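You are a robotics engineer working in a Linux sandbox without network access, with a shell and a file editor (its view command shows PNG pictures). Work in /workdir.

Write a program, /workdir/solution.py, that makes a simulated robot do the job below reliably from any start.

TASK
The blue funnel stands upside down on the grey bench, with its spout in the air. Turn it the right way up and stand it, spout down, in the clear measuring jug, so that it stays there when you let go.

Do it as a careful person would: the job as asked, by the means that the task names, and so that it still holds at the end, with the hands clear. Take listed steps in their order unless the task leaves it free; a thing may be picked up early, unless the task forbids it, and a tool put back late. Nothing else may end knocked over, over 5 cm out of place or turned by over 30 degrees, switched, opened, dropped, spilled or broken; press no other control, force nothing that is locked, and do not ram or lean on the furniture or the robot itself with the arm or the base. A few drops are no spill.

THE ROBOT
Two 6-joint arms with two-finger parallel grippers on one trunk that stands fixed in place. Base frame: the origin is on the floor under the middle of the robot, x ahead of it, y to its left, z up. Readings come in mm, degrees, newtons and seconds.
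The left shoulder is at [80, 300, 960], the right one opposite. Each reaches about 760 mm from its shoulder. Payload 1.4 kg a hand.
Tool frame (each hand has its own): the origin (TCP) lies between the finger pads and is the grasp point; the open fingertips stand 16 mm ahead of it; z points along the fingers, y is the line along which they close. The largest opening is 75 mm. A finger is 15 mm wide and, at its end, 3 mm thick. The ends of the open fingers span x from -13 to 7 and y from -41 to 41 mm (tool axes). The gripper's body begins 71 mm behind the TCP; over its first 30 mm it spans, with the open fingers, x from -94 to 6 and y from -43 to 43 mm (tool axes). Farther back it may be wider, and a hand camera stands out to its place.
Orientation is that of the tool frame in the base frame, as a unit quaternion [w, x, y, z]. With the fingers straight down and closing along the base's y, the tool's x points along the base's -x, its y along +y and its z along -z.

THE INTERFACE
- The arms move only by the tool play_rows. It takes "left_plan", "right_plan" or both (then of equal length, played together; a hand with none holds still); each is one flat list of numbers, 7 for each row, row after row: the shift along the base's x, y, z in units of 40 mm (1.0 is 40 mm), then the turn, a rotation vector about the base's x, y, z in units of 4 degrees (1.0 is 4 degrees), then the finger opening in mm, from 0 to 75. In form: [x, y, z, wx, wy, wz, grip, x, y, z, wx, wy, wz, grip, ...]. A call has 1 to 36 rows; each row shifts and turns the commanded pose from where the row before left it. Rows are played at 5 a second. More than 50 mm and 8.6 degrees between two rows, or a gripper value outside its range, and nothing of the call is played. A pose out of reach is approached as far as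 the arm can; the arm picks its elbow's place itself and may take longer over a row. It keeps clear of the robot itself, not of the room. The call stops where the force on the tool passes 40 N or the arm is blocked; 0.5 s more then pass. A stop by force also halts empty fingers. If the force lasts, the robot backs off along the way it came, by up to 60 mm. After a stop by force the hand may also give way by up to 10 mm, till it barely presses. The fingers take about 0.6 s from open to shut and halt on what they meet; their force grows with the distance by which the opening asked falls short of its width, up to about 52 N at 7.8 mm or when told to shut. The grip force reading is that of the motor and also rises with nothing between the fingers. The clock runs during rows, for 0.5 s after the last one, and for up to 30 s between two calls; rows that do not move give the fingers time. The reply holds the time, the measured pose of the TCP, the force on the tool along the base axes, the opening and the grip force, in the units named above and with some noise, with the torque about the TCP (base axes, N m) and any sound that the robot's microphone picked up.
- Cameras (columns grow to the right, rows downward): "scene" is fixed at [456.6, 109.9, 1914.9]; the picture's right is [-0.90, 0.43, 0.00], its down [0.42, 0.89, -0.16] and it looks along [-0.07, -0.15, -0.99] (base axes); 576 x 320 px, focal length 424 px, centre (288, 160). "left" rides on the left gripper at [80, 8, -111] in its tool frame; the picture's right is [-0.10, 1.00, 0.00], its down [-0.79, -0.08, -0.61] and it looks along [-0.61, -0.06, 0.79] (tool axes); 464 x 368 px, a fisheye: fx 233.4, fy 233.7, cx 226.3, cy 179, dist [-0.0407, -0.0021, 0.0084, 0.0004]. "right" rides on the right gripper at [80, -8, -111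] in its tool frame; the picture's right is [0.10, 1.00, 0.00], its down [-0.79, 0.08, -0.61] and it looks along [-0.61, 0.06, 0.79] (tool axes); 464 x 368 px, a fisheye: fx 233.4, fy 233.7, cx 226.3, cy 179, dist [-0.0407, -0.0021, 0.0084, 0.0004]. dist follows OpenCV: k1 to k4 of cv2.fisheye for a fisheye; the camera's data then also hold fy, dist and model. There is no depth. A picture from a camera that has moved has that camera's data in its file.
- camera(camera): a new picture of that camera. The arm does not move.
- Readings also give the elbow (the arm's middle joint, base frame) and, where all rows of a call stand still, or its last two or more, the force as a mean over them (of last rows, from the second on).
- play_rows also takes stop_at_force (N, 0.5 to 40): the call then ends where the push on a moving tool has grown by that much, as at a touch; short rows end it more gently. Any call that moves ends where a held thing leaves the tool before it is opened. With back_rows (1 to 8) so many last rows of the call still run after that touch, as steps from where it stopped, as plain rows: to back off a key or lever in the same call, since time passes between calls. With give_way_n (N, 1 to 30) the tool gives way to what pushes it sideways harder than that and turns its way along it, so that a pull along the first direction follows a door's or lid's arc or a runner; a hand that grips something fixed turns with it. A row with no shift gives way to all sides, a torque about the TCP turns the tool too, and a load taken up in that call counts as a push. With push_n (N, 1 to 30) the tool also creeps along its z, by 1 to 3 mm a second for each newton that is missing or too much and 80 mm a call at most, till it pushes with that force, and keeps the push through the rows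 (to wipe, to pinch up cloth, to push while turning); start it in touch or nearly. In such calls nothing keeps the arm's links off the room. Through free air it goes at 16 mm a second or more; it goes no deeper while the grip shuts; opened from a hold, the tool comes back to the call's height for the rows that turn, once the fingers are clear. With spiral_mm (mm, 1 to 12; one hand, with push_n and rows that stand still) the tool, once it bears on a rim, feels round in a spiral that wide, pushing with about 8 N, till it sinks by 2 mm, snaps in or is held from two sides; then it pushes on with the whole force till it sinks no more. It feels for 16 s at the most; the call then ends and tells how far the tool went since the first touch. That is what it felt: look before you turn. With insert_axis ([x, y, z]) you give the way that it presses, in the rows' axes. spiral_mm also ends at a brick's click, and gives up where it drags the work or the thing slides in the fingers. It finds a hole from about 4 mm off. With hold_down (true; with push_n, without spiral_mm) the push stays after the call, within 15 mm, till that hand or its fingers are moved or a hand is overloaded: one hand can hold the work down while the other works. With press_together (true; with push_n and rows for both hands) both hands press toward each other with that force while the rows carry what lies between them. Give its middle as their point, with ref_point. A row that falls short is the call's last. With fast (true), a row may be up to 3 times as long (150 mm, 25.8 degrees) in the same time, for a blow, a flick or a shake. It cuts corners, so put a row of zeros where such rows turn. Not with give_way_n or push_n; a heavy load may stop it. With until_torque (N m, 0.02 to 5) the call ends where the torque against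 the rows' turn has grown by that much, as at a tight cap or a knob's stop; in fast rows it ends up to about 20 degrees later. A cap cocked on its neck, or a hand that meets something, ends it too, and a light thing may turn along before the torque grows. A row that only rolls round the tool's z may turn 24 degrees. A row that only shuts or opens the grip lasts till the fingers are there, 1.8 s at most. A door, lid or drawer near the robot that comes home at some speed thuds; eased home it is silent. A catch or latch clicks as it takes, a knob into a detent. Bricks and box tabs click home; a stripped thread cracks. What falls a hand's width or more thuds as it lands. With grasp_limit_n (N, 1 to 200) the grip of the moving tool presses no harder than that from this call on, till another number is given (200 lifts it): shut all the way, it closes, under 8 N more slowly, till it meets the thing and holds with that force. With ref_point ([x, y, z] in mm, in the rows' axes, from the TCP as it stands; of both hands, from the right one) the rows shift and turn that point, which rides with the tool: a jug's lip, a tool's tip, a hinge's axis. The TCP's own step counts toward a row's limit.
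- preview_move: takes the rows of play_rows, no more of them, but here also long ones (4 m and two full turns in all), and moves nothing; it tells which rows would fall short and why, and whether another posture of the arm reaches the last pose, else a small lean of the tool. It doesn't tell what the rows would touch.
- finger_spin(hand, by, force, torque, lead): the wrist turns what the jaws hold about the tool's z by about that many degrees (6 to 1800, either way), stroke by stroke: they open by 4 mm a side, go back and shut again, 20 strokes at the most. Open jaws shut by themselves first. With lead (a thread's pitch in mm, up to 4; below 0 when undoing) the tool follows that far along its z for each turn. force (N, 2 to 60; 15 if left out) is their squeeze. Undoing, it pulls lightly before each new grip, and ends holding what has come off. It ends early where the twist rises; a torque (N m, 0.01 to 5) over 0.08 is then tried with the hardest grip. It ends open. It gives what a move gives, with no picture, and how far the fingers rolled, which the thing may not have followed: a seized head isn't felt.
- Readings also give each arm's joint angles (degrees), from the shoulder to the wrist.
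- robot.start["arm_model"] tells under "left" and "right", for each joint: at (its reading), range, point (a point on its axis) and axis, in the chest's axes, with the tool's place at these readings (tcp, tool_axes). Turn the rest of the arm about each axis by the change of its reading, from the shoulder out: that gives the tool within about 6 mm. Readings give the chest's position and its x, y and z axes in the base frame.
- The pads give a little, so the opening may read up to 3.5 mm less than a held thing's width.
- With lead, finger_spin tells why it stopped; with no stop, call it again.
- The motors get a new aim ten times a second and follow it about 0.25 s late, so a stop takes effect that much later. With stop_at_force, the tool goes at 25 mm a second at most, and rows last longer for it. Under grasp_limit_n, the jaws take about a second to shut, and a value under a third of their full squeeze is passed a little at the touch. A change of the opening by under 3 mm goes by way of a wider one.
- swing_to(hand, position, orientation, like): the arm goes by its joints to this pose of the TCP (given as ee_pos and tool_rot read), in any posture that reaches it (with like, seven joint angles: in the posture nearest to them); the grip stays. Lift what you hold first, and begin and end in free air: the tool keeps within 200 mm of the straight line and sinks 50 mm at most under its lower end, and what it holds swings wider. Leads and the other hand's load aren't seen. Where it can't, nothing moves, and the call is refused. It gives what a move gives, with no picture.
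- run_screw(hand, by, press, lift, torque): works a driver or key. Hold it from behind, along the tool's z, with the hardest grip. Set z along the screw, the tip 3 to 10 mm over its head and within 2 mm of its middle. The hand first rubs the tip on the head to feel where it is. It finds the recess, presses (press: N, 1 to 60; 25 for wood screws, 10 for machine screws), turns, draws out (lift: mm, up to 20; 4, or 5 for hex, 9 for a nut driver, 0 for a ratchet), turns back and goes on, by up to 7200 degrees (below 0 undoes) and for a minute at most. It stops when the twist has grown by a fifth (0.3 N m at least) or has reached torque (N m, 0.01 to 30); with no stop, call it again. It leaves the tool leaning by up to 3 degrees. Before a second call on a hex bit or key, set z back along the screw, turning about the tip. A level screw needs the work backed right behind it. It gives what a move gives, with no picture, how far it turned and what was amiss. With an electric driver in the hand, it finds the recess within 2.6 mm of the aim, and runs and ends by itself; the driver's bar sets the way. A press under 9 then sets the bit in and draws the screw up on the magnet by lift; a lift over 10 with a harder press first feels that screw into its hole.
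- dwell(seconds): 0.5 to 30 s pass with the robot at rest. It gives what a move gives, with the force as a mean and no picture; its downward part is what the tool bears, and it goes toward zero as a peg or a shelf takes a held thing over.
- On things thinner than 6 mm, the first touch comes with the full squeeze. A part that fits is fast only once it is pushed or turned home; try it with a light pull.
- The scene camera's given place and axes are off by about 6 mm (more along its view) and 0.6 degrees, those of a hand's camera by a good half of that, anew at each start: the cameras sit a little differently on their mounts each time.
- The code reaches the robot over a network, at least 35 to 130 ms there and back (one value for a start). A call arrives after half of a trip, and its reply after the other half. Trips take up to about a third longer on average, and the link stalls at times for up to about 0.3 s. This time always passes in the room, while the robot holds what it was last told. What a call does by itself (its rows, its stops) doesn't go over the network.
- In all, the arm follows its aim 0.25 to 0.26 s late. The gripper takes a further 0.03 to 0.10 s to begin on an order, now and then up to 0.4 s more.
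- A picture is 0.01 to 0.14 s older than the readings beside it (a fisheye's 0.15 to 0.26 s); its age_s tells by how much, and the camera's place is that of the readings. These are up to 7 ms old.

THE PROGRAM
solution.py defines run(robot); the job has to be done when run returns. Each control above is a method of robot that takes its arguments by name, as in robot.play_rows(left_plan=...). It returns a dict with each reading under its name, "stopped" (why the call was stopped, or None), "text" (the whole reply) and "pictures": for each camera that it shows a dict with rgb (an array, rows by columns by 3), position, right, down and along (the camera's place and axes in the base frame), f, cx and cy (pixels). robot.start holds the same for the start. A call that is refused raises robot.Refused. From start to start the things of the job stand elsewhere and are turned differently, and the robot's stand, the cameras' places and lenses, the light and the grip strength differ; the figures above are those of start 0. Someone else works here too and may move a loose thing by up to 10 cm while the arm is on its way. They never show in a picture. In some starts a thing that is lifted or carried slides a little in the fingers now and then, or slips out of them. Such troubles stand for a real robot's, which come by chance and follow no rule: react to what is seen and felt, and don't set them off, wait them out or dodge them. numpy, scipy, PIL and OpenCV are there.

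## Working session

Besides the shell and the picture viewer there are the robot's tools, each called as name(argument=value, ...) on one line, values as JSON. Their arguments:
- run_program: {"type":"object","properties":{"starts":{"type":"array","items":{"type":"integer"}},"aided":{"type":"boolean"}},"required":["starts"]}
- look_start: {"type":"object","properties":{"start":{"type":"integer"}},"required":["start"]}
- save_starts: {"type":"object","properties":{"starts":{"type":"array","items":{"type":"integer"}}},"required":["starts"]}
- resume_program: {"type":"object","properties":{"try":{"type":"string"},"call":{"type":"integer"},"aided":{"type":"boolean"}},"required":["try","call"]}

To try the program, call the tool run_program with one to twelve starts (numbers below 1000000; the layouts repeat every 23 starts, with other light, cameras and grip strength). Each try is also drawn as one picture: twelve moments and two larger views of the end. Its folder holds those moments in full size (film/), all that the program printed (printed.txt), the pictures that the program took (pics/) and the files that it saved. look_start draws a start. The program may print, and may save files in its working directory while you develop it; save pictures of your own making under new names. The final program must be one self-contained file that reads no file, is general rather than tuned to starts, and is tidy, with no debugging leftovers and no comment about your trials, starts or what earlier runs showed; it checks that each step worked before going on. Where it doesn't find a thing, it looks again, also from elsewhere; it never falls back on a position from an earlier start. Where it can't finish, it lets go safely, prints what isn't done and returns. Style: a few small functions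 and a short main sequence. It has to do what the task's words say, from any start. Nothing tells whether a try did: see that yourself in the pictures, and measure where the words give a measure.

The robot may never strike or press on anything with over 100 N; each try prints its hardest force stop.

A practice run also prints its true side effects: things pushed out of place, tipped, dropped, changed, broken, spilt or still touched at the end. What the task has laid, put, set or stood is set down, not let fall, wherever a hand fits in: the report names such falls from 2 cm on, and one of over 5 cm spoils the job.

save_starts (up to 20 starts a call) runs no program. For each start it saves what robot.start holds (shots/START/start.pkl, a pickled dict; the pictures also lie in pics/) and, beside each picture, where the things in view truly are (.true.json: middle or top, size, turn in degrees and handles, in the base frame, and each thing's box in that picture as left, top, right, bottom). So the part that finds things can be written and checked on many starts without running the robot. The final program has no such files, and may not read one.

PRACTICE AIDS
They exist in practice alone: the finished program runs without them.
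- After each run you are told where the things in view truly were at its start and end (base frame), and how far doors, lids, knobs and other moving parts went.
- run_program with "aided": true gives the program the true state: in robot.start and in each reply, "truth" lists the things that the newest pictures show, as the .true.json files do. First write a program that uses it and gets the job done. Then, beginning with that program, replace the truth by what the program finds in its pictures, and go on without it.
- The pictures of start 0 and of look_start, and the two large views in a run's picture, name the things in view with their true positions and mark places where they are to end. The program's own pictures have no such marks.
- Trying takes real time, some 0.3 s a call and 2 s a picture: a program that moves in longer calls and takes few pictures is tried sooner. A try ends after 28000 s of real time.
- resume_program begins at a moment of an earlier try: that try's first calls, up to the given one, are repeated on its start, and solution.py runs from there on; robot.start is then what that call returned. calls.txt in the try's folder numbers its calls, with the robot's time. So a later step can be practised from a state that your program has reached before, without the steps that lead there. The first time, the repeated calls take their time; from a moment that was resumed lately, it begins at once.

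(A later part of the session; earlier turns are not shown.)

View /workdir/pics/a.png

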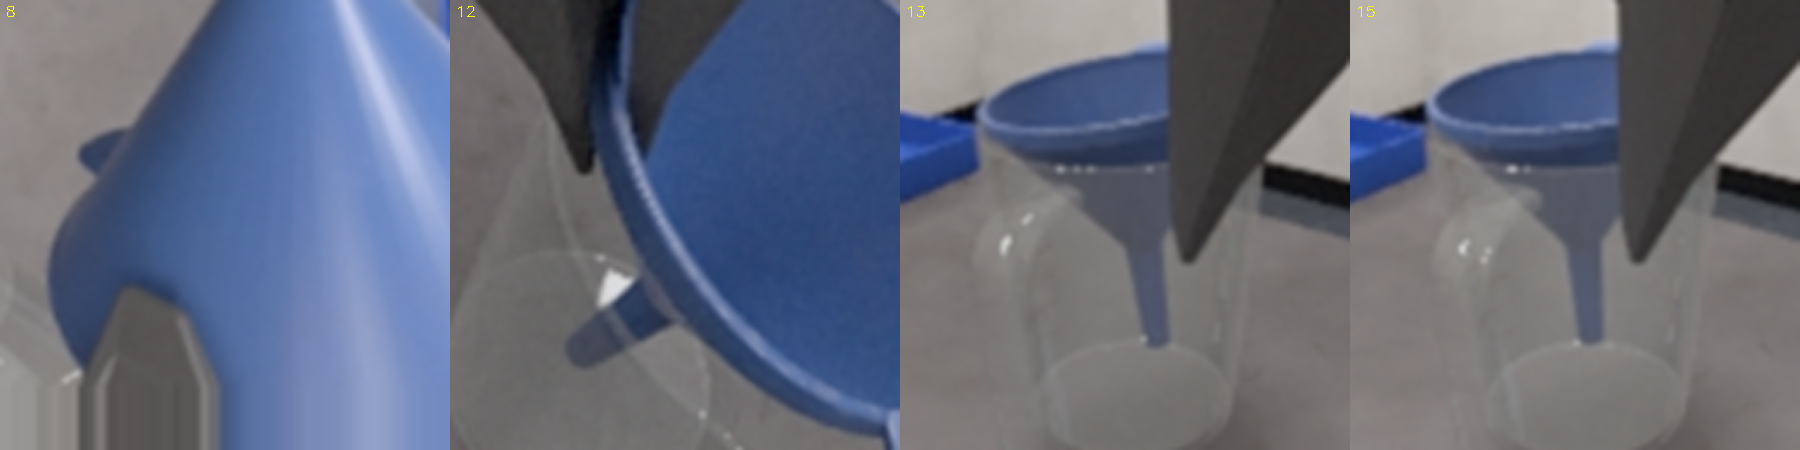

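```bash
cd /workdir && ls && cat build.sh && cat src/a_geo.py src/b_see.py
```

```text
__pycache__
build.sh
crop.py
dev.py
kin.py
pics
runs
sheet.py
shots
show.py
solution.py
src
start0
t1.py
t10.py
t11.py
t12.py
t2.py
t3.py
t4.py
t5.py
t6.py
t7.py
t8.py
t9.py
vis.py
cd /workdir
if [ "$1" = final ]; then cat src/[a-y]_*.py > solution.py; else cat src/[a-z]_*.py > solution.py; fi
python3 -c "import solution"
"""Turn the funnel over and stand it in the measuring jug.

One hand lifts the funnel by its spout and holds it out, the other takes it by
the rim, turns it spout down and sets it into the jug. The scene camera tells
roughly where things are; each hand makes its last moves by its own camera.

Poses are 4 x 4 matrices in the base frame, in mm. The funnel's frame has its
origin in the middle of the mouth, z toward the spout and x toward the tab. The
jug's has its origin in the middle of the foot, z up and x toward the handle.
"""
from itertools import product

import cv2
import numpy as np
from scipy.optimize import least_squares
from scipy.spatial.transform import Rotation

BENCH = 850.0
UP = np.array([0.0, 0.0, 1.0])
SIDE = {"left": 1, "right": -1}

FUNNEL_PROFILE = [(0, 57.5), (5, 57.5), (70, 8.5), (125, 6)]  # (z, radius)
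WALL_ANGLE = 37.0  # between the funnel's cone and its axis
JUG_HEIGHT, JUG_FOOT, JUG_RIM, JUG_LIP = 145.0, 47.5, 60.0, 12.0

JOINT_LOW = np.array([-148, -88, 2, -88, 2, -118])
JOINT_HIGH = np.array([173, 118, 175, 88, 178, 118])
UPPER_ARM, FOREARM, ELBOW_BEND, WRIST_LINK = 264.0, 252.3, 13.8, 73.3
WRIST_IN_TOOL = np.array([-44.3, 0.0, -166.8])


class Trouble(Exception):
    """A step did not work out."""


# ---------------------------------------------------------------- geometry

def unit(v):
    return v / np.linalg.norm(v, axis=-1, keepdims=True)


def shift(x, y, z):
    pose = np.eye(4)
    pose[:3, 3] = x, y, z
    return pose


def turn(axes, *degrees):
    pose = np.eye(4)
    pose[:3, :3] = Rotation.from_euler(axes.upper(), degrees, degrees=True).as_matrix()
    return pose


def frame(origin, z, x):
    """The pose with this origin and z axis, whose x axis is nearest to x."""
    z = unit(np.asarray(z, float))
    y = unit(np.cross(z, x))
    pose = shift(*origin)
    pose[:3, :3] = np.column_stack([np.cross(y, z), y, z])
    return pose


def place(pose, points):
    """Points given in the frame of a pose (or of many), in the frame outside."""
    return np.asarray(points, float) @ pose[..., :3, :3].swapaxes(-1, -2) + (
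        pose[..., None, :3, 3] if pose.ndim == 3 else pose[:3, 3])


def nudged(pose, steps, height):
    """The pose shifted (mm) and turned (degrees) about a point on its z axis."""
    pivot = place(pose, [0, 0, height])
    spin = Rotation.from_rotvec(steps[..., 3:], degrees=True).as_matrix()
    result = np.tile(np.eye(4), steps.shape[:-1] + (1, 1))
    result[..., :3, :3] = spin @ pose[:3, :3]
    result[..., :3, 3] = pivot + steps[..., :3] + spin @ (pose[:3, 3] - pivot)
    return result


def step_between(a, b):
    """Shift (mm) and rotation vector (degrees) that lead from pose a to pose b."""
    spin = Rotation.from_matrix(b[:3, :3] @ a[:3, :3].T)
    return b[:3, 3] - a[:3, 3], spin.as_rotvec(degrees=True)


def angle_between(a, b):
    return np.degrees(np.arccos(np.clip(unit(a) @ unit(b), -1, 1)))


def cylinder(radius, azimuth, z):
    """Points from cylinder coordinates (azimuth in radians)."""
    return np.stack(np.broadcast_arrays(radius * np.cos(azimuth), radius * np.sin(azimuth), z), -1)


def around(count):
    return np.linspace(0, 2 * np.pi, count, endpoint=False)


def bearing(hand, point):
    """The direction from the arm's base to a point, in degrees about the vertical."""
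    return np.degrees(np.arctan2(point[1] - 300 * SIDE[hand], point[0] - 60))


# -------------------------------------------------------------- kinematics

def joints_for(hand, tool):
    """The six joint angles that give this tool pose; None if it is too far."""
    wrist = place(tool, WRIST_IN_TOOL)
    heading = bearing(hand, wrist)
    plane = shift(60, 300 * SIDE[hand], 960) @ turn("z", heading) @ shift(20, 0, 0)
    local = np.linalg.inv(plane) @ tool
    x, y, z = local[:3, 2]
    pitch, yaw = np.arctan2(-z, x), np.arcsin(np.clip(y, -1, 1))
    roll = turn("yz", np.degrees(pitch), np.degrees(yaw))[:3, :3].T @ local[:3, 0]
    out, _, up = place(local, WRIST_IN_TOOL) - WRIST_LINK * np.array([np.cos(pitch), 0, -np.sin(pitch)])
    span = np.hypot(out, up)
    if not 40 < span < UPPER_ARM + FOREARM:
        return None
    lean = np.arctan2(out, up) - np.arccos((UPPER_ARM**2 + span**2 - FOREARM**2) / (2 * UPPER_ARM * span))
    fore = np.arctan2(out - UPPER_ARM * np.sin(lean), up - UPPER_ARM * np.cos(lean)) % (2 * np.pi)
    lean, fore, pitch, yaw, roll = np.degrees([lean, fore, pitch, yaw, np.arctan2(roll[1], -roll[2])])
    return np.array([-SIDE[hand] * heading, lean, fore - lean + ELBOW_BEND,
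                     pitch + 90 - fore - ELBOW_BEND, 90 + SIDE[hand] * yaw, -SIDE[hand] * roll])


def tool_at(hand, joints):
    """The tool pose at these joint angles."""
    heading, lean, elbow, pitch, yaw, roll = joints
    side = SIDE[hand]
    return (shift(60, 300 * side, 960) @ turn("z", -side * heading) @ shift(20, 0, 0)
            @ turn("y", lean - 90) @ shift(UPPER_ARM, 0, 0)
            @ turn("y", elbow - ELBOW_BEND) @ shift(FOREARM, 0, 0)
            @ turn("y", pitch + ELBOW_BEND) @ shift(WRIST_LINK, 0, 0)
            @ turn("zxy", side * (yaw - 90), -side * roll, 90) @ shift(*-WRIST_IN_TOOL))


def slack(hand, *tools):
    """How many degrees the joints stay off their ends at the worst of these poses."""
    joints = [joints_for(hand, tool) for tool in tools]
    if any(q is None for q in joints):
        return -90.0
    stretch = np.array([0, 0, 20, 0, 0, 0])
    return np.minimum(joints - (JOINT_LOW + stretch), JOINT_HIGH - joints).min()


# ----------------------------------------------------------------- cameras

def camera_axes(pic):
    return np.array([pic["right"], pic["down"], pic["along"]], float)


def project(pic, points):
    """Pixels (column, row) at which the picture shows these points."""
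    x, y, z = np.moveaxis((points - pic["position"]) @ camera_axes(pic).T, -1, 0)
    off_axis = np.hypot(x, y) + 1e-9
    angle = np.arctan2(off_axis, z)
    if pic.get("model") == "fisheye":
        scale = angle * np.polyval([*pic["dist"][::-1], 1], angle**2) / off_axis
    else:
        scale = np.tan(np.minimum(angle, 1.4)) / off_axis
    return np.stack([pic["cx"] + pic["f"] * scale * x, pic["cy"] + pic.get("fy", pic["f"]) * scale * y], -1) - 0.5


def sight_lines(pic, pixels):
    """Directions in which the picture looks at these pixels."""
    flat = (np.asarray(pixels) + 0.5 - [pic["cx"], pic["cy"]]) / [pic["f"], pic.get("fy", pic["f"])]
    radius = np.linalg.norm(flat, axis=-1, keepdims=True) + 1e-9
    angle = np.arctan(radius)
    if pic.get("model") == "fisheye":
        for _ in range(8):
            angle = radius / np.polyval([*pic["dist"][::-1], 1], angle**2)
    return np.concatenate([flat / radius * np.sin(angle), np.cos(angle)], -1) @ camera_axes(pic)


def sample(image, pixels):
    """Values of a float image at these pixels; zero outside it."""
    grid = pixels.reshape(-1, pixels.shape[-2], 2).astype(np.float32)
    return cv2.remap(image, grid, None, cv2.INTER_LINEAR).reshape(pixels.shape[:-1] + image.shape[2:])


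def blur(image, sigma):
    return cv2.GaussianBlur(image.astype(np.float32), (0, 0), sigma)


def grown(mask, pixels):
    disc = cv2.getStructuringElement(cv2.MORPH_ELLIPSE, (2 * pixels + 1,) * 2)
    return cv2.dilate(mask.astype(np.uint8), disc) > 0


# ----------------------------------------------------------- seeing the jug

def jug_cues(pic, near, reach):
    """Two images. Tint: 1 for the faint green of the clear plastic, -1 for the bare
    bench, 0 for anything else. Gleam: the thin bright lines of the jug's edges."""
    log = np.log(pic["rgb"].astype(np.float32) + 8)
    green = blur(log[..., 1] - 0.72 * log[..., 0] - 0.28 * log[..., 2], 1.2)
    bench = near + cylinder(np.linspace(20, reach, 12)[:, None], around(60), 0)
    bench = sample(green + 1, project(pic, bench)) - 1
    bench = bench[np.abs(bench) < 0.15]
    level = np.percentile(bench, 20) if bench.size else 0.0
    for _ in range(3):
        close = bench[np.abs(bench - level) < 0.007]
        level = np.median(close) if close.size else level
    bright = blur(log.mean(2), 0.6)
    other = (green - level > 0.042) | (bright < np.log(50))
    free = ~grown(cv2.morphologyEx(other.astype(np.uint8), cv2.MORPH_OPEN, np.ones((3, 3))), 2)
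    tint = np.clip((green - level - 0.008) / 0.006, -1, 1)
    gleam = np.clip((bright - cv2.medianBlur(bright, 5)) / 0.05, -0.3, 1)
    return tint * free, gleam * free


def jug_match(pic, tint, gleam, jugs, gap):
    """How well each of these jug poses fits: by its outline and by its edges."""
    eye = np.einsum("nji,nj->ni", jugs[:, :3, :3], pic["position"] - jugs[:, :3, 3])
    toward = np.arctan2(eye[:, 1:2], eye[:, :1])
    flare = (JUG_RIM - JUG_FOOT) / JUG_HEIGHT
    wide = np.arccos(np.clip((JUG_FOOT + flare * eye[:, 2:]) / np.hypot(eye[:, :1], eye[:, 1:2]), -1, 1))
    ring = np.broadcast_to(around(40), (len(jugs), 40))
    top = np.cos(ring - toward) <= np.cos(wide)
    azimuth = np.hstack([ring, toward + wide * np.repeat([-1, 1], 8)])
    z = np.hstack([top * JUG_HEIGHT, np.tile(np.linspace(8, 120, 8), (len(jugs), 2))])
    outward = np.hstack([2.0 * top - 1, np.zeros((len(jugs), 16))])

    def wall(azimuth, z, out=0.0, up=0.0):
        lip = JUG_LIP * np.exp(-((azimuth % (2 * np.pi) - np.pi) / 0.34)**2) * (z > 130)
        return project(pic, place(jugs, cylinder(JUG_FOOT + flare * z + lip + out, azimuth, z + up)))

    inside, outside = (sample(tint, wall(azimuth, z, s * gap, s * gap * outward / 2)) for s in (-1, 1))
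    outline = np.maximum(np.minimum(inside, -outside), -0.3).mean(1)
    handle = sample(tint, project(pic, place(jugs, [[x, 0, 132] for x in (72, 80, 88, 94)]))).mean(1)
    rim = sample(gleam, wall(around(72), JUG_HEIGHT - 0.5, -0.8)).mean(1)
    foot = sample(gleam, wall(around(36), 3.0, -1.7)).mean(1)
    return outline + 0.06 * handle, rim + 0.4 * foot


def fit_jug(pic, guess, spread, cues=None):
    """The best jug pose within about `spread` (mm, degrees) of a guess, and how sure it is."""
    tint, gleam = cues or jug_cues(pic, guess[:3, 3], 170)
    pixel = np.linalg.norm(place(guess, [0, 0, 70]) - pic["position"]) / pic["f"]
    random = np.random.default_rng(0)
    steps = random.normal(size=(3000, 6)) * spread
    for soft in np.geomspace(3, 0.6, 16):
        outline, edges = jug_match(pic, blur(tint, soft), blur(gleam, soft), nudged(guess, steps, 90),
                                   (1.5 + soft) * pixel)
        score = outline + 2 * edges - 0.004 * ((steps / np.maximum(spread, 1e-6))**2).sum(1)
        order = np.argsort(-score)[:40]
        best = steps[order]
        steps = np.vstack([best[:5], best[random.integers(0, 20, 400)]
                           + 0.8 * random.normal(size=(400, 40)) @ (best - best.mean(0)) / np.sqrt(40)])
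    return nudged(guess, best[0], 90), (outline[order[0]], edges[order[0]])


def find_jug(pic):
    """Search the whole bench for the jug."""
    cues = jug_cues(pic, np.array([570, 0, BENCH]), 260)
    spots = np.mgrid[330:860:10, -450:400:10, BENCH:BENCH + 1].reshape(3, -1).T
    jugs = nudged(np.eye(4), np.hstack([spots, 0 * spots]), 0)
    outline, _ = jug_match(pic, blur(cues[0], 1), cues[1], jugs, 10)
    return fit_jug(pic, jugs[outline.argmax()], np.array([8, 8, 0, 0, 0, 120]), cues)
```

```bash
cd /workdir && cat src/c_fun.py src/d_plan.py
```

```text
# -------------------------------------------------------- seeing the funnel

def blueness(pic):
    """1 on the funnel, less in its highlights and on the floor, 0 on grey and on deep blue things."""
    rgb = blur(pic["rgb"], 0.6) + 6
    blue = np.log(rgb[..., 2] / rgb[..., 0])
    deep = blur((blue > 1.3) & (rgb[..., 2] > 80), 1) > 0.2
    return np.clip(blue / 0.8, 0, 1) * ~deep


def funnel_parts(funnel):
    """The funnel as two convex clouds of points: the bowl and the spout."""
    rings = [place(funnel, cylinder(r, around(48 if r > 20 else 12), z)) for z, r in FUNNEL_PROFILE]
    return np.vstack(rings[:3]), np.vstack(rings[2:])


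def funnel_silhouette(pic, funnel):
    image = np.zeros(pic["rgb"].shape[:2], np.uint8)
    for part in funnel_parts(funnel):
        cv2.fillConvexPoly(image, cv2.convexHull((project(pic, part) * 16).astype(np.int32)), 1, shift=4)
    return image > 0


def centred_on_blue(pic, blue, funnel, reach):
    """The pose, shifted across the view by up to `reach` pixels to cover the most blue."""
    drawn = funnel_silhouette(pic, funnel)
    if not drawn.any():
        return funnel
    x, y, w, h = cv2.boundingRect(drawn.astype(np.uint8))
    window = np.pad(blue**2, reach)[y:y + h + 2 * reach, x:x + w + 2 * reach]
    cover = cv2.matchTemplate(window, drawn[y:y + h, x:x + w].astype(np.float32), cv2.TM_CCORR)
    offsets = np.moveaxis(np.mgrid[-reach:reach + 1, -reach:reach + 1][::-1], 0, -1).reshape(-1, 2)
    offset = offsets[(cover.ravel() - 3 * np.linalg.norm(offsets, axis=1)).argmax()]
    before, after = sight_lines(pic, np.array([[x + w / 2, y + h / 2]]) + [0 * offset, offset])
    return shift(*(after - before) * np.linalg.norm(funnel[:3, 3] - pic["position"])) @ funnel


def blue_edge(pic, blue, funnel, reach):
    """Pixels where the blue ends, within `reach` of the funnel's outline, and how sharply it does."""
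    drawn = funnel_silhouette(pic, funnel)
    contours = cv2.findContours(drawn.astype(np.uint8), cv2.RETR_EXTERNAL, cv2.CHAIN_APPROX_NONE)[0]
    points = np.vstack([np.zeros((1, 1, 2)), *contours])[:, 0]
    points = points[::1 + len(points) // 200]
    inside = (points > 6) & (points < np.array(drawn.shape[::-1]) - 7)
    points = points[inside.all(1) & (np.linalg.norm(points - [pic["cx"], pic["cy"]], axis=1) < 1.02 * pic["f"])]
    if len(points) < 30:
        return np.zeros((0, 2)), np.zeros(0)
    outward = -unit(sample(np.dstack(np.gradient(blur(drawn, 1.5))[::-1]), points) + 1e-9)
    offsets = np.arange(-reach, reach + 0.1, 0.25)
    spots = points[:, None] + offsets[:, None] * outward[:, None]
    fall = sum(np.sign(d) * sample(blue, spots - d * outward[:, None]) for d in (-2.2, -0.8, 0.8, 2.2)) / 2
    best = np.arange(len(points)), (fall * (1 - 0.3 * (offsets / reach)**2)).argmax(1)
    return spots[best], np.clip(3 * fall[best] - 0.4, 0, 1)


def outside_by(points, cloud):
    """Signed distance of 2-d points from the convex hull of a cloud."""
    hull = cloud[cv2.convexHull(cloud.astype(np.float32), returnPoints=False)[:, 0]]
    normals = unit((np.roll(hull, -1, 0) - hull)[:, ::-1] * [1, -1])
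    return (points @ normals.T - (hull * normals).sum(1)).max(1)


def fit_funnel(pic, guess, spread):
    """Fit the funnel's outline to the picture, from a guess that is good to about `spread`
    (mm, degrees). Gives the pose and the share of the outline that the picture bears out."""
    blue = blueness(pic)
    pixel = np.linalg.norm(guess[:3, 3] - pic["position"]) / pic["f"]
    if spread[:3].min() > 15:
        guess = centred_on_blue(pic, blue, guess, int(3 * spread[0] / pixel))
    view = frame(pic["position"], place(guess, [0, 0, 40]) - pic["position"], pic["right"])[:3, :3]

    def flat(lines):
        lines = lines @ view
        return pic["f"] * lines[:, :2] / np.maximum(lines[:, 2:], 1e-3)

    def gaps(step):
        parts = funnel_parts(nudged(guess, step * spread, 40))
        return np.minimum(*(outside_by(edge, flat(part - pic["position"])) for part in parts))

    def misfit(step):
        gap = gaps(step) / (reach / 4)
        return np.r_[np.sign(gap) * np.sqrt(weight * np.log1p(gap**2)), 1.5 * step]

    step = np.zeros(6)
    for reach in (14, 10, 6, 4, 4):
        pixels, weight = blue_edge(pic, blue, nudged(guess, step * spread, 40), reach)
        if weight.sum() < 15:
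            return guess, 0.0
        edge = flat(sight_lines(pic, pixels))
        step = least_squares(misfit, step, max_nfev=15, ftol=1e-4).x
    return nudged(guess, step * spread, 40), np.mean(weight * (np.abs(gaps(step)) < 1.5))


def with_tab(pic, funnel):
    """The same pose, turned about its axis so that x points at the tab if that shows."""
    azimuth = around(72)
    spots = project(pic, place(funnel, cylinder(np.array([64, 67, 70, 73]), azimuth[:, None], 1)))
    beside = ~grown(funnel_silhouette(pic, funnel), 1)
    seen = sample(np.minimum(2 * blueness(pic), 1) * beside, spots).mean(1)
    score = sum(w * np.roll(seen, k) for k, w in ((-5, -.5), (-1, 1 / 3), (0, 1 / 3), (1, 1 / 3), (5, -.5)))
    return funnel @ turn("z", np.degrees(azimuth[score.argmax()])), score.max()


def resting_poses():
    """The ways in which the funnel can rest on the bench, about the bench's origin."""
    (_, rim), (length, tip) = FUNNEL_PROFILE[0], FUNNEL_PROFILE[-1]
    slope = np.arctan2(rim - tip, length)
    lying = shift(0, 0, rim * np.cos(slope)) @ turn("y", 90 + np.degrees(slope))
    return [np.eye(4)] + [turn("z", heading) @ lying for heading in range(0, 360, 45)]


def find_funnel(pic):
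    """Search the whole bench for the funnel, standing or lying. Gives its pose and how well it fits."""
    mask = cv2.morphologyEx((blueness(pic) > 0.75).astype(np.uint8), cv2.MORPH_OPEN, np.ones((3, 3)))
    count, labels, stats, centres = cv2.connectedComponentsWithStats(mask)
    fits = [(np.eye(4), 0.0)]
    for k in range(1, count):
        line = sight_lines(pic, centres[k])
        spot = pic["position"] + line * (BENCH + 35 - pic["position"][2]) / line[2]
        area = stats[k, cv2.CC_STAT_AREA] * (np.linalg.norm(spot - pic["position"]) / pic["f"])**2
        if line[2] < 0 and 200 < spot[0] < 950 and abs(spot[1]) < 550 and 3000 < area < 20000:
            for rest in resting_poses():
                guess = shift(*(spot - place(rest, [0, 0, 30]))[:2], BENCH) @ rest
                fits.append(fit_funnel(pic, guess, np.array([30, 30, .3, .1, .1, 20])))
    return max(fits, key=lambda fit: fit[1])


# ---------------------------------------------------------------- planning

# Balls (x, y, z, radius in the tool frame) that cover the hand and its camera.
HAND_BALLS = np.array([(-3, 0, 8, 9), (-18, 22, -35, 24), (-18, -22, -35, 24), (-20, 24, -86, 28),
                       (-20, -24, -86, 28), (-68, 24, -86, 28), (-68, -24, -86, 28), (-44, 0, -135, 36),
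                       (-44, 0, -185, 48), (30, 0, -130, 14), (80, 0, -113, 25)], float)
FUNNEL_BALLS = np.array([(50 * np.cos(a), 50 * np.sin(a), 4, 9) for a in around(12)]
                        + [(0, 0, 30, 30), (0, 0, 60, 14), (0, 0, 90, 8), (0, 0, 119, 6), (68, 0, 0, 11)])


def moved_balls(pose, balls):
    return np.column_stack([place(pose, balls[:, :3]), balls[:, 3]])


def room(balls, jug):
    """How far these balls stay from the bench and from the jug with its handle."""
    x, y, z = place(np.linalg.inv(jug), balls[:, :3]).T
    aside = np.minimum(np.hypot(x + 5, y) - JUG_RIM - 7, np.hypot(x - 85, y) - 18)
    return (np.minimum(balls[:, 2] - BENCH, np.maximum(aside, z - JUG_HEIGHT)) - balls[:, 3]).min()


def apart(a, b):
    """The gap between two sets of balls."""
    return (np.linalg.norm(a[:, None, :3] - b[:, :3], axis=2) - a[:, 3:] - b[:, 3]).min()


def spout_grip(azimuth, lean):
    """The tool in the funnel's frame, coming at the spout from this azimuth and lean."""
    return shift(0, 0, 95) @ turn("zyz", azimuth, 180 + lean, 180)


def rim_grip(azimuth, depth=3):
    """The tool in the funnel's frame, astride the wall at this azimuth, `depth` past the rim."""
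    return turn("z", azimuth) @ shift(57, 0, 4) @ turn("yz", -WALL_ANGLE, -90) @ shift(0, 0, depth)


def joint_path(hand, start, goal, rise=0.0):
    """Tool poses from start to goal by the joints, arched up by `rise`; None if out of reach."""
    first, last = joints_for(hand, start), joints_for(hand, goal)
    if first is None or last is None:
        return None
    middle = joints_for(hand, shift(0, 0, rise) @ tool_at(hand, (first + last) / 2))
    if middle is None:
        return None
    arch = middle - (first + last) / 2
    return [tool_at(hand, first + s * (last - first) + 4 * s * (1 - s) * arch) for s in np.linspace(0, 1, 25)]


def plan_pick(hand, funnel, jug):
    """The best way to take the funnel by its spout: the tool in the funnel's frame."""
    def merit(grip):
        tool = funnel @ grip
        before = tool @ shift(0, 0, -60)
        reach = slack(hand, tool, before, shift(0, 0, 50) @ tool)
        if reach < 5:
            return reach - 100
        clear = min(room(moved_balls(pose, HAND_BALLS), jug) for pose in (tool, before))
        twist = np.abs(joints_for(hand, tool)[4:] - [90, 0]).sum()
        return min(reach, 20) + min(clear, 20) - 0.1 * twist - 0.3 * angle_between(grip[:3, 2], -UP)

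    grip = max((spout_grip(azimuth, lean) for azimuth in range(0, 360, 10) for lean in (40, 50, 60, 70, 80)), key=merit)
    if merit(grip) < -50:
        raise Trouble("the funnel is out of reach")
    return grip


def rim_merit(funnel, azimuth, other_hand):
    """How well the right hand can take the held-out funnel at this azimuth from its tab."""
    tool = funnel @ rim_grip(azimuth)
    poses = tool, tool @ shift(0, 0, -70)
    balls = np.vstack([moved_balls(pose, HAND_BALLS) for pose in poses])
    over_jug = (balls[:, 2] - balls[:, 3]).min() - BENCH - JUG_HEIGHT
    off_tab = abs((azimuth + 180) % 360 - 180) - 35
    return min(slack("right", *poses), over_jug, off_tab, apart(balls, moved_balls(other_hand, HAND_BALLS)) - 10)


def plan_hand_over(held):
    """Where the left hand should hold out the funnel, and at which azimuth to take its rim."""
    options = []
    for heading, tilt, spin in product((85, 100, 115), (0, 15), range(70, 180, 15)):
        grip = np.linalg.inv(held)
        facing = spin - np.degrees(np.arctan2(-grip[1, 2], -grip[0, 2]))
        funnel = shift(520, 70, 1110) @ turn("zyz", heading, 90 + tilt, facing)
        reach = slack("left", funnel @ grip, funnel @ grip @ shift(0, 0, -70))
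        if reach > 5:
            options += [(min(reach, rim_merit(funnel, azimuth - facing, funnel @ grip)), funnel, azimuth - facing)
                        for azimuth in range(30, 150, 10)]
    if not options:
        raise Trouble("no way to hand the funnel over")
    return max(options, key=lambda option: option[0])[1:]


def over_jug(jug, held, heading, stage):
    """The tool pose at a stage of the way into the jug, for a hand that points along `heading`."""
    back, height, tilt = stage
    grip = np.linalg.inv(held)
    toward_hand = turn("z", heading + 180)[:3, 0]
    mouth = frame(place(jug, [0, 0, JUG_HEIGHT]), jug[:3, 2], toward_hand)
    spin = -np.degrees(np.arctan2(grip[1, 3], grip[0, 3]))
    return mouth @ shift(back, 0, height) @ turn("yxz", tilt, 180, spin) @ grip
```

```bash
cd /workdir && cat src/e_arm.py src/f_steps.py src/z_debug.py; cat show.py crop.py dev.py
```

```text
# ------------------------------------------------------------------ moving

class Arms:
    """The robot with its latest readings."""

    def __init__(self, robot):
        self.robot = robot
        self.reading = robot.start
        self.opening = {hand: 75.0 for hand in SIDE}

    def tool(self, hand):
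        w, x, y, z = self.reading[hand + "_tool_rot"]
        pose = shift(*self.reading[hand + "_ee_pos"])
        pose[:3, :3] = Rotation.from_quat([x, y, z, w]).as_matrix()
        return pose

    def look(self, camera):
        return self.robot.camera(camera=camera)["pictures"][camera]

    def play(self, hand, steps):
        """Play steps of (shift, turn); the last rows stand still so that the hand settles."""
        rows = [[*(move / 40), *(spin / 4), self.opening[hand]] for move, spin in steps]
        rows += [[0] * 6 + [self.opening[hand]]] * 2
        for k in range(0, len(rows), 36):
            self.reading = self.robot.play_rows(**{hand + "_plan": np.ravel(rows[k:k + 36]).tolist()})
            if self.reading["stopped"]:
                raise Trouble(f"the {hand} hand was stopped: {self.reading['stopped']}")

    def grip(self, hand, opening):
        self.opening[hand] = opening
        self.play(hand, [(np.zeros(3), np.zeros(3))] * 3)

    def follow(self, hand, path, speed):
        """Go along a path of poses at about `speed` mm/s, easing in and out."""
        steps = np.array([np.r_[step_between(a, b)] for a, b in zip(path, path[1:])])
        effort = np.maximum(np.linalg.norm(steps[:, :3], axis=1), 5.2 * np.linalg.norm(steps[:, 3:], axis=1))
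        count = int(np.ceil(effort.max() * len(steps) / (speed / 5))) + 1
        marks = (1 - np.cos(np.linspace(0, np.pi, count + 1))) / 2 * len(steps)
        index = np.minimum(marks.astype(int), len(steps) - 1)
        poses = [nudged(path[k], steps[k] * (mark - k), 0) for k, mark in zip(index, marks)]
        self.play(hand, [step_between(a, b) for a, b in zip(poses, poses[1:])])

    def go(self, hand, goal, speed=60):
        """A short straight move, made good where the soft joints fall short."""
        if slack(hand, goal) < 0:
            raise Trouble(f"the {hand} hand cannot reach there")
        for _ in range(3):
            self.follow(hand, [self.tool(hand), goal], speed)
            move, spin = step_between(self.tool(hand), goal)
            if np.linalg.norm(move) < 2 and np.linalg.norm(spin) < 1.5:
                break

    def travel(self, hand, goal, jug, held=None, speed=130):
        """A long move by the joints, arched as far as needed to clear the bench and the jug."""
        balls = HAND_BALLS if held is None else np.vstack([HAND_BALLS, moved_balls(held, FUNNEL_BALLS)])

        def clearance(path):
            rooms = [room(moved_balls(pose, balls), jug) for pose in path]
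            return min(min(rooms) - min(rooms[0], rooms[-1], 35), 0) + min(slack(hand, *path[3:-3]), 0)

        paths = [joint_path(hand, self.tool(hand), goal, rise) for rise in (0, 25, 50, 80, 120)]
        if paths[0] is None:
            raise Trouble(f"the {hand} hand cannot reach there")
        self.follow(hand, max(filter(None, paths), key=clearance), speed)


# --------------------------------------------------------------- the steps

NO_JUG = shift(5000, 0, BENCH)
ROUGH = np.array([25, 25, 25, 4, 4, 4])
FINE = np.array([8, 8, 8, 2, 2, 2])
# On the way into the jug: the funnel's mouth (back toward the hand, above the jug's rim) and its tilt.
HOVER, ENTER, SEAT = (40, 140, 35), (10, 55, 12), (0, 9, -6)


def parked(hand):
    return shift(270, 390 * SIDE[hand], 1020) @ turn("y", 150)


def see_funnel(arms, hand, guess, spread):
    pic = arms.look(hand)
    funnel, fit = fit_funnel(pic, guess, spread)
    if fit < 0.3:
        raise Trouble(f"the {hand} camera does not show the funnel")
    return funnel, pic


def in_hand(arms, hand, held):
    funnel, pic = see_funnel(arms, hand, arms.tool(hand) @ held, FINE)
    return np.linalg.inv(arms.tool(hand)) @ funnel


def survey(arms):
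    for hand in SIDE:
        arms.travel(hand, parked(hand), NO_JUG)
    pic = arms.look("scene")
    funnel, fit = find_funnel(pic)
    jug, sure = find_jug(pic)
    return with_tab(pic, funnel)[0], jug


def lookout(hand, point):
    """A tool pose from which the hand's camera sees the things around this point."""
    poses = [shift(*point) @ turn("zy", bearing(hand, point), slope) @ shift(-distance, 0, 0)
             @ turn("y", 110) @ shift(-80, 0, 111) for distance, slope in ((265, 35), (300, 28), (350, 22))]
    return next((pose for pose in poses if slack(hand, pose) > 8), poses[-1])


def pick_by_spout(arms, funnel, jug):
    hand = "left"
    for _ in range(3):
        arms.travel(hand, lookout(hand, place(funnel, [0, 0, 50])), jug)
        pic = arms.look(hand)
        seen, fit = fit_funnel(pic, funnel, ROUGH)
        if fit < 0.6:
            seen = find_funnel(pic)[0]
            seen, fit = fit_funnel(pic, frame(seen[:3, 3], seen[:3, 2], funnel[:3, 0]), ROUGH)
        moved = np.linalg.norm(seen[:3, 3] - funnel[:3, 3])
        funnel = seen
        if moved < 45:
            break
    tabbed, score = with_tab(pic, funnel)
    if score > 0.5:
        funnel = tabbed
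    grip = plan_pick(hand, funnel, jug)
    arms.go(hand, funnel @ grip @ shift(0, 0, -50))
    funnel, _ = see_funnel(arms, hand, funnel, FINE)
    arms.opening[hand] = 50
    arms.go(hand, funnel @ grip)
    arms.grip(hand, 0)
    if arms.reading[hand + "_opening"] < 6:
        raise Trouble("the fingers missed the spout")
    arms.go(hand, shift(0, 0, 40) @ arms.tool(hand))
    return in_hand(arms, hand, np.linalg.inv(grip))


def hand_over(arms, held, jug):
    funnel, azimuth = plan_hand_over(held)
    arms.travel("left", funnel @ np.linalg.inv(held), jug, held)
    funnel = arms.tool("left") @ in_hand(arms, "left", held)
    arms.travel("right", funnel @ rim_grip(azimuth, -80), jug)
    funnel, pic = see_funnel(arms, "right", funnel, ROUGH)
    with_tab(pic, funnel)
    arms.go("right", funnel @ rim_grip(azimuth, -35))
    funnel, pic = see_funnel(arms, "right", funnel, FINE)
    arms.opening["right"] = 36
    arms.go("right", funnel @ rim_grip(azimuth), 40)
    arms.grip("right", 0)
    held = in_hand(arms, "right", np.linalg.inv(rim_grip(azimuth)))
    arms.look("left")
    arms.grip("left", 60)
    arms.go("left", arms.tool("left") @ shift(0, 0, -70))
    arms.travel("left", parked("left"), jug)
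    return in_hand(arms, "right", held)


def set_into_jug(arms, held, jug):
    hand = "right"
    straight = bearing(hand, jug[:3, 3])
    heading = max(straight + np.arange(-40, 41, 10), key=lambda h: min(20, slack(
        hand, *(over_jug(jug, held, h, stage) for stage in (HOVER, ENTER, SEAT)))) - 0.05 * abs(h - straight))
    arms.travel(hand, over_jug(jug, held, heading, HOVER), jug, held)
    for stage, spread in ((ENTER, [15, 15, 12, 3, 3, 6]), (SEAT, [4, 4, 4, 1, 1, 2])):
        funnel, pic = see_funnel(arms, hand, arms.tool(hand) @ held, FINE)
        held = np.linalg.inv(arms.tool(hand)) @ funnel
        jug, sure = fit_jug(pic, jug, np.array(spread))
        arms.go(hand, over_jug(jug, held, heading, stage), 40)
    arms.look(hand)
    watch(arms, jug)
    arms.grip(hand, 8)
    arms.look(hand)
    arms.look("left")
    arms.go(hand, arms.tool(hand) @ shift(0, 0, -45), 30)
    arms.look(hand)
    arms.look("left")
    arms.travel(hand, parked(hand), jug)
    arms.look("scene")


def watch(arms, jug):
    arms.travel("left", lookout("left", jug[:3, 3] + [-20, 60, 90]), jug)
    arms.look("left")


def run(robot):
    arms = Arms(robot)
    funnel, jug = survey(arms)
    held = pick_by_spout(arms, funnel, jug)
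    held = hand_over(arms, held, jug)
    set_into_jug(arms, held, jug)


# ---- development only
import pickle as _pk, time as _time, traceback as _tb
np.set_printoptions(precision=1, suppress=True, linewidth=200)
_LOG = []; _PICS = []; _OUT = []
def _say(*a):
    _OUT.append(" ".join(str(x) for x in a))
def _pid(pic):
    for i, p in enumerate(_PICS):
        if p is pic: return i
    _PICS.append(pic); return len(_PICS) - 1
_depth = [0]
def _wrap(name):
    f = globals()[name]
    def g(pic, *a, **k):
        _depth[0] += 1; t = _time.process_time()
        try: r = f(pic, *a, **k)
        finally: _depth[0] -= 1
        if _depth[0] == 0:
            guess = next((x for x in a if getattr(x, "shape", None) == (4, 4)), None)
            _LOG.append(dict(fn=name, pic=_pid(pic), guess=guess, out=r, args=[x for x in a if getattr(x, "shape", None) == (6,)]))
            T = r[0] if isinstance(r, tuple) else r
            _say("  ", name, "pic", _pid(pic), T[:3, 3], np.round(T[:3, 2] * 100), *(("d", *step_between(guess, T)) if guess is not None else ()), "q", np.round(100 * np.array(r[1])) if isinstance(r, tuple) else "", "%.1fs" % (_time.process_time() - t))
        return r
    globals()[name] = g
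for _n in ("fit_funnel", "find_funnel", "with_tab", "fit_jug", "find_jug"): _wrap(_n)
class _Robot:
    def __init__(self, r): self.r = r; self.start = r.start; self.Refused = r.Refused; self.n = 0; self.last = r.start
    def __getattr__(self, name):
        def call(**k):
            out = getattr(self.r, name)(**k); self.n += 1
            if name == "camera":
                p = out["pictures"][k["camera"]]; p["name"] = k["camera"]; p["call"] = self.n; p["truth"] = out.get("truth")
                p["reading"] = {a: b for a, b in self.last.items() if a not in ("pictures", "text", "arm_model")}
                _say(self.n, "camera", k["camera"], "pic", _pid(p))
            elif "time" in out:
                self.last = out
                h = "left" if "left_plan" in k or k.get("hand") == "left" else "right"
                extra = [l for l in out["text"].split("\n") if not l.startswith(("time", "left_", "right_", "chest")) and "joints allow" not in l]
                _say(self.n, "t%.0f" % out["time"], h, len(k.get(h + "_plan", [])) // 7, np.array(out[h + "_ee_pos"]), "q", np.round(np.delete(out[h + "_joint angles"], 2)).astype(int), "F", np.round(out[h + "_contact_force"]).astype(int), "o", out[h + "_opening"], out[h + "_finger_force"], out["stopped"] or "", *extra)
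                if out["stopped"] or extra: print(self.n, h, out["stopped"], *extra)
            return out
        return call
_run = run
def run(robot):
    try:
        _run(_Robot(robot))
    except Exception:
        print(_tb.format_exc()[-700:])
    finally:
        _pk.dump((_LOG, _PICS), open("log.pkl", "wb")); open("trace.txt", "w").write("\n".join(_OUT) + "\n")
from dev import *
import sys
d=glob.glob(f'runs/{sys.argv[1]}*')[0]
LOG,PICS=pickle.load(open(d+'/log.pkl','rb'))
sel=[int(a) for a in sys.argv[2].split(',')] if len(sys.argv)>2 and sys.argv[2]!='all' else range(len(PICS))
sc=float(sys.argv[3]) if len(sys.argv)>3 else .4
ims=[]
for i in sel:
    p=PICS[i]; L=[l for l in LOG if l['pic']==i]
    F=[l['out'][0] for l in L if 'funnel' in l['fn'] or (l['fn']=='with_tab' and l['out'][1]>.5)][-1:]; J=[l['out'][0] for l in L if 'jug' in l['fn']][-1:]
    im=draw(p,F,J)
    if p['name']=='scene': im=cv2.resize(im,(928,516),interpolation=cv2.INTER_AREA)
    ims.append(label(cv2.resize(im,None,fx=sc,fy=sc,interpolation=cv2.INTER_AREA),f"{i} {p['name']}"))
sheet(ims,'pics/a.png',min(len(ims),int(1900/928/sc)))
from dev import *
import sys
d=glob.glob(f'runs/{sys.argv[1]}*')[0]
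LOG,PICS=pickle.load(open(d+'/log.pkl','rb'))
ims=[]
for a in sys.argv[2:]:
    i,x,y,w=map(int,a.split(',')); p=PICS[i]; im=p['rgb'][:,:,::-1]
    if 'dist' in p: im=(255*(im[::-1,::-1]/255)**.7).astype(np.uint8)
    ims.append(label(cv2.resize(cv2.getRectSubPix(im,(w,w),(x,y)),(450,450),interpolation=cv2.INTER_CUBIC),i))
sheet(ims,'pics/a.png',4)
import glob,json,pickle
for _f in sorted(glob.glob('/workdir/src/[a-y]_*.py')): exec(compile(open(_f).read(),_f,'exec'))
from vis import loadpic,truth,start
from sheet import sheet
np.set_printoptions(precision=2,suppress=True,linewidth=170)
def yaw(T): return np.degrees(np.arctan2(T[1,0],T[0,0]))
def draw(pic,funnels=(),jugs=(),pts=None,scale=2,crop=None,flip=None):
    im=pic['rgb'][:,:,::-1]
    if 'dist' in pic: im=(255*(im/255)**.7).astype(np.uint8)
    im=cv2.resize(im,None,fx=scale,fy=scale,interpolation=cv2.INTER_CUBIC)
    dot=lambda U,c:[cv2.circle(im,tuple(((u+.5)*scale).astype(int).tolist()),1,c,-1) for u in U if np.abs(u).max()<3000]
    for T in funnels:
        for z,r in FUNNEL_PROFILE[:1]+FUNNEL_PROFILE[2:]: dot(project(pic,place(T,cylinder(r,around(40 if r>20 else 8),z))),(0,255,255))
        dot(project(pic,place(T,[[68,0,1],[76,0,1]])),(0,0,255))
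    for T in jugs:
        a=around(40); dot(project(pic,place(T,cylinder(59.2+12*np.exp(-((a-np.pi)/.34)**2),a,144.5))),(0,0,255)); dot(project(pic,place(T,cylinder(46,around(24),3))),(0,0,255))
        dot(project(pic,place(T,[[80,0,132],[94,0,132]])),(255,0,255))
    if pts is not None: dot(pts,(0,255,0))
    if crop is not None:
        c=(project(pic,crop[0])+.5)*scale; im=cv2.getRectSubPix(im,(crop[1],)*2,(float(int(c[0])),float(int(c[1]))))
    return im[::-1,::-1].copy() if 'dist' in pic else im
def label(im,t): cv2.putText(im,str(t),(5,16),0,0.5,(0,255,255),1); return im
```

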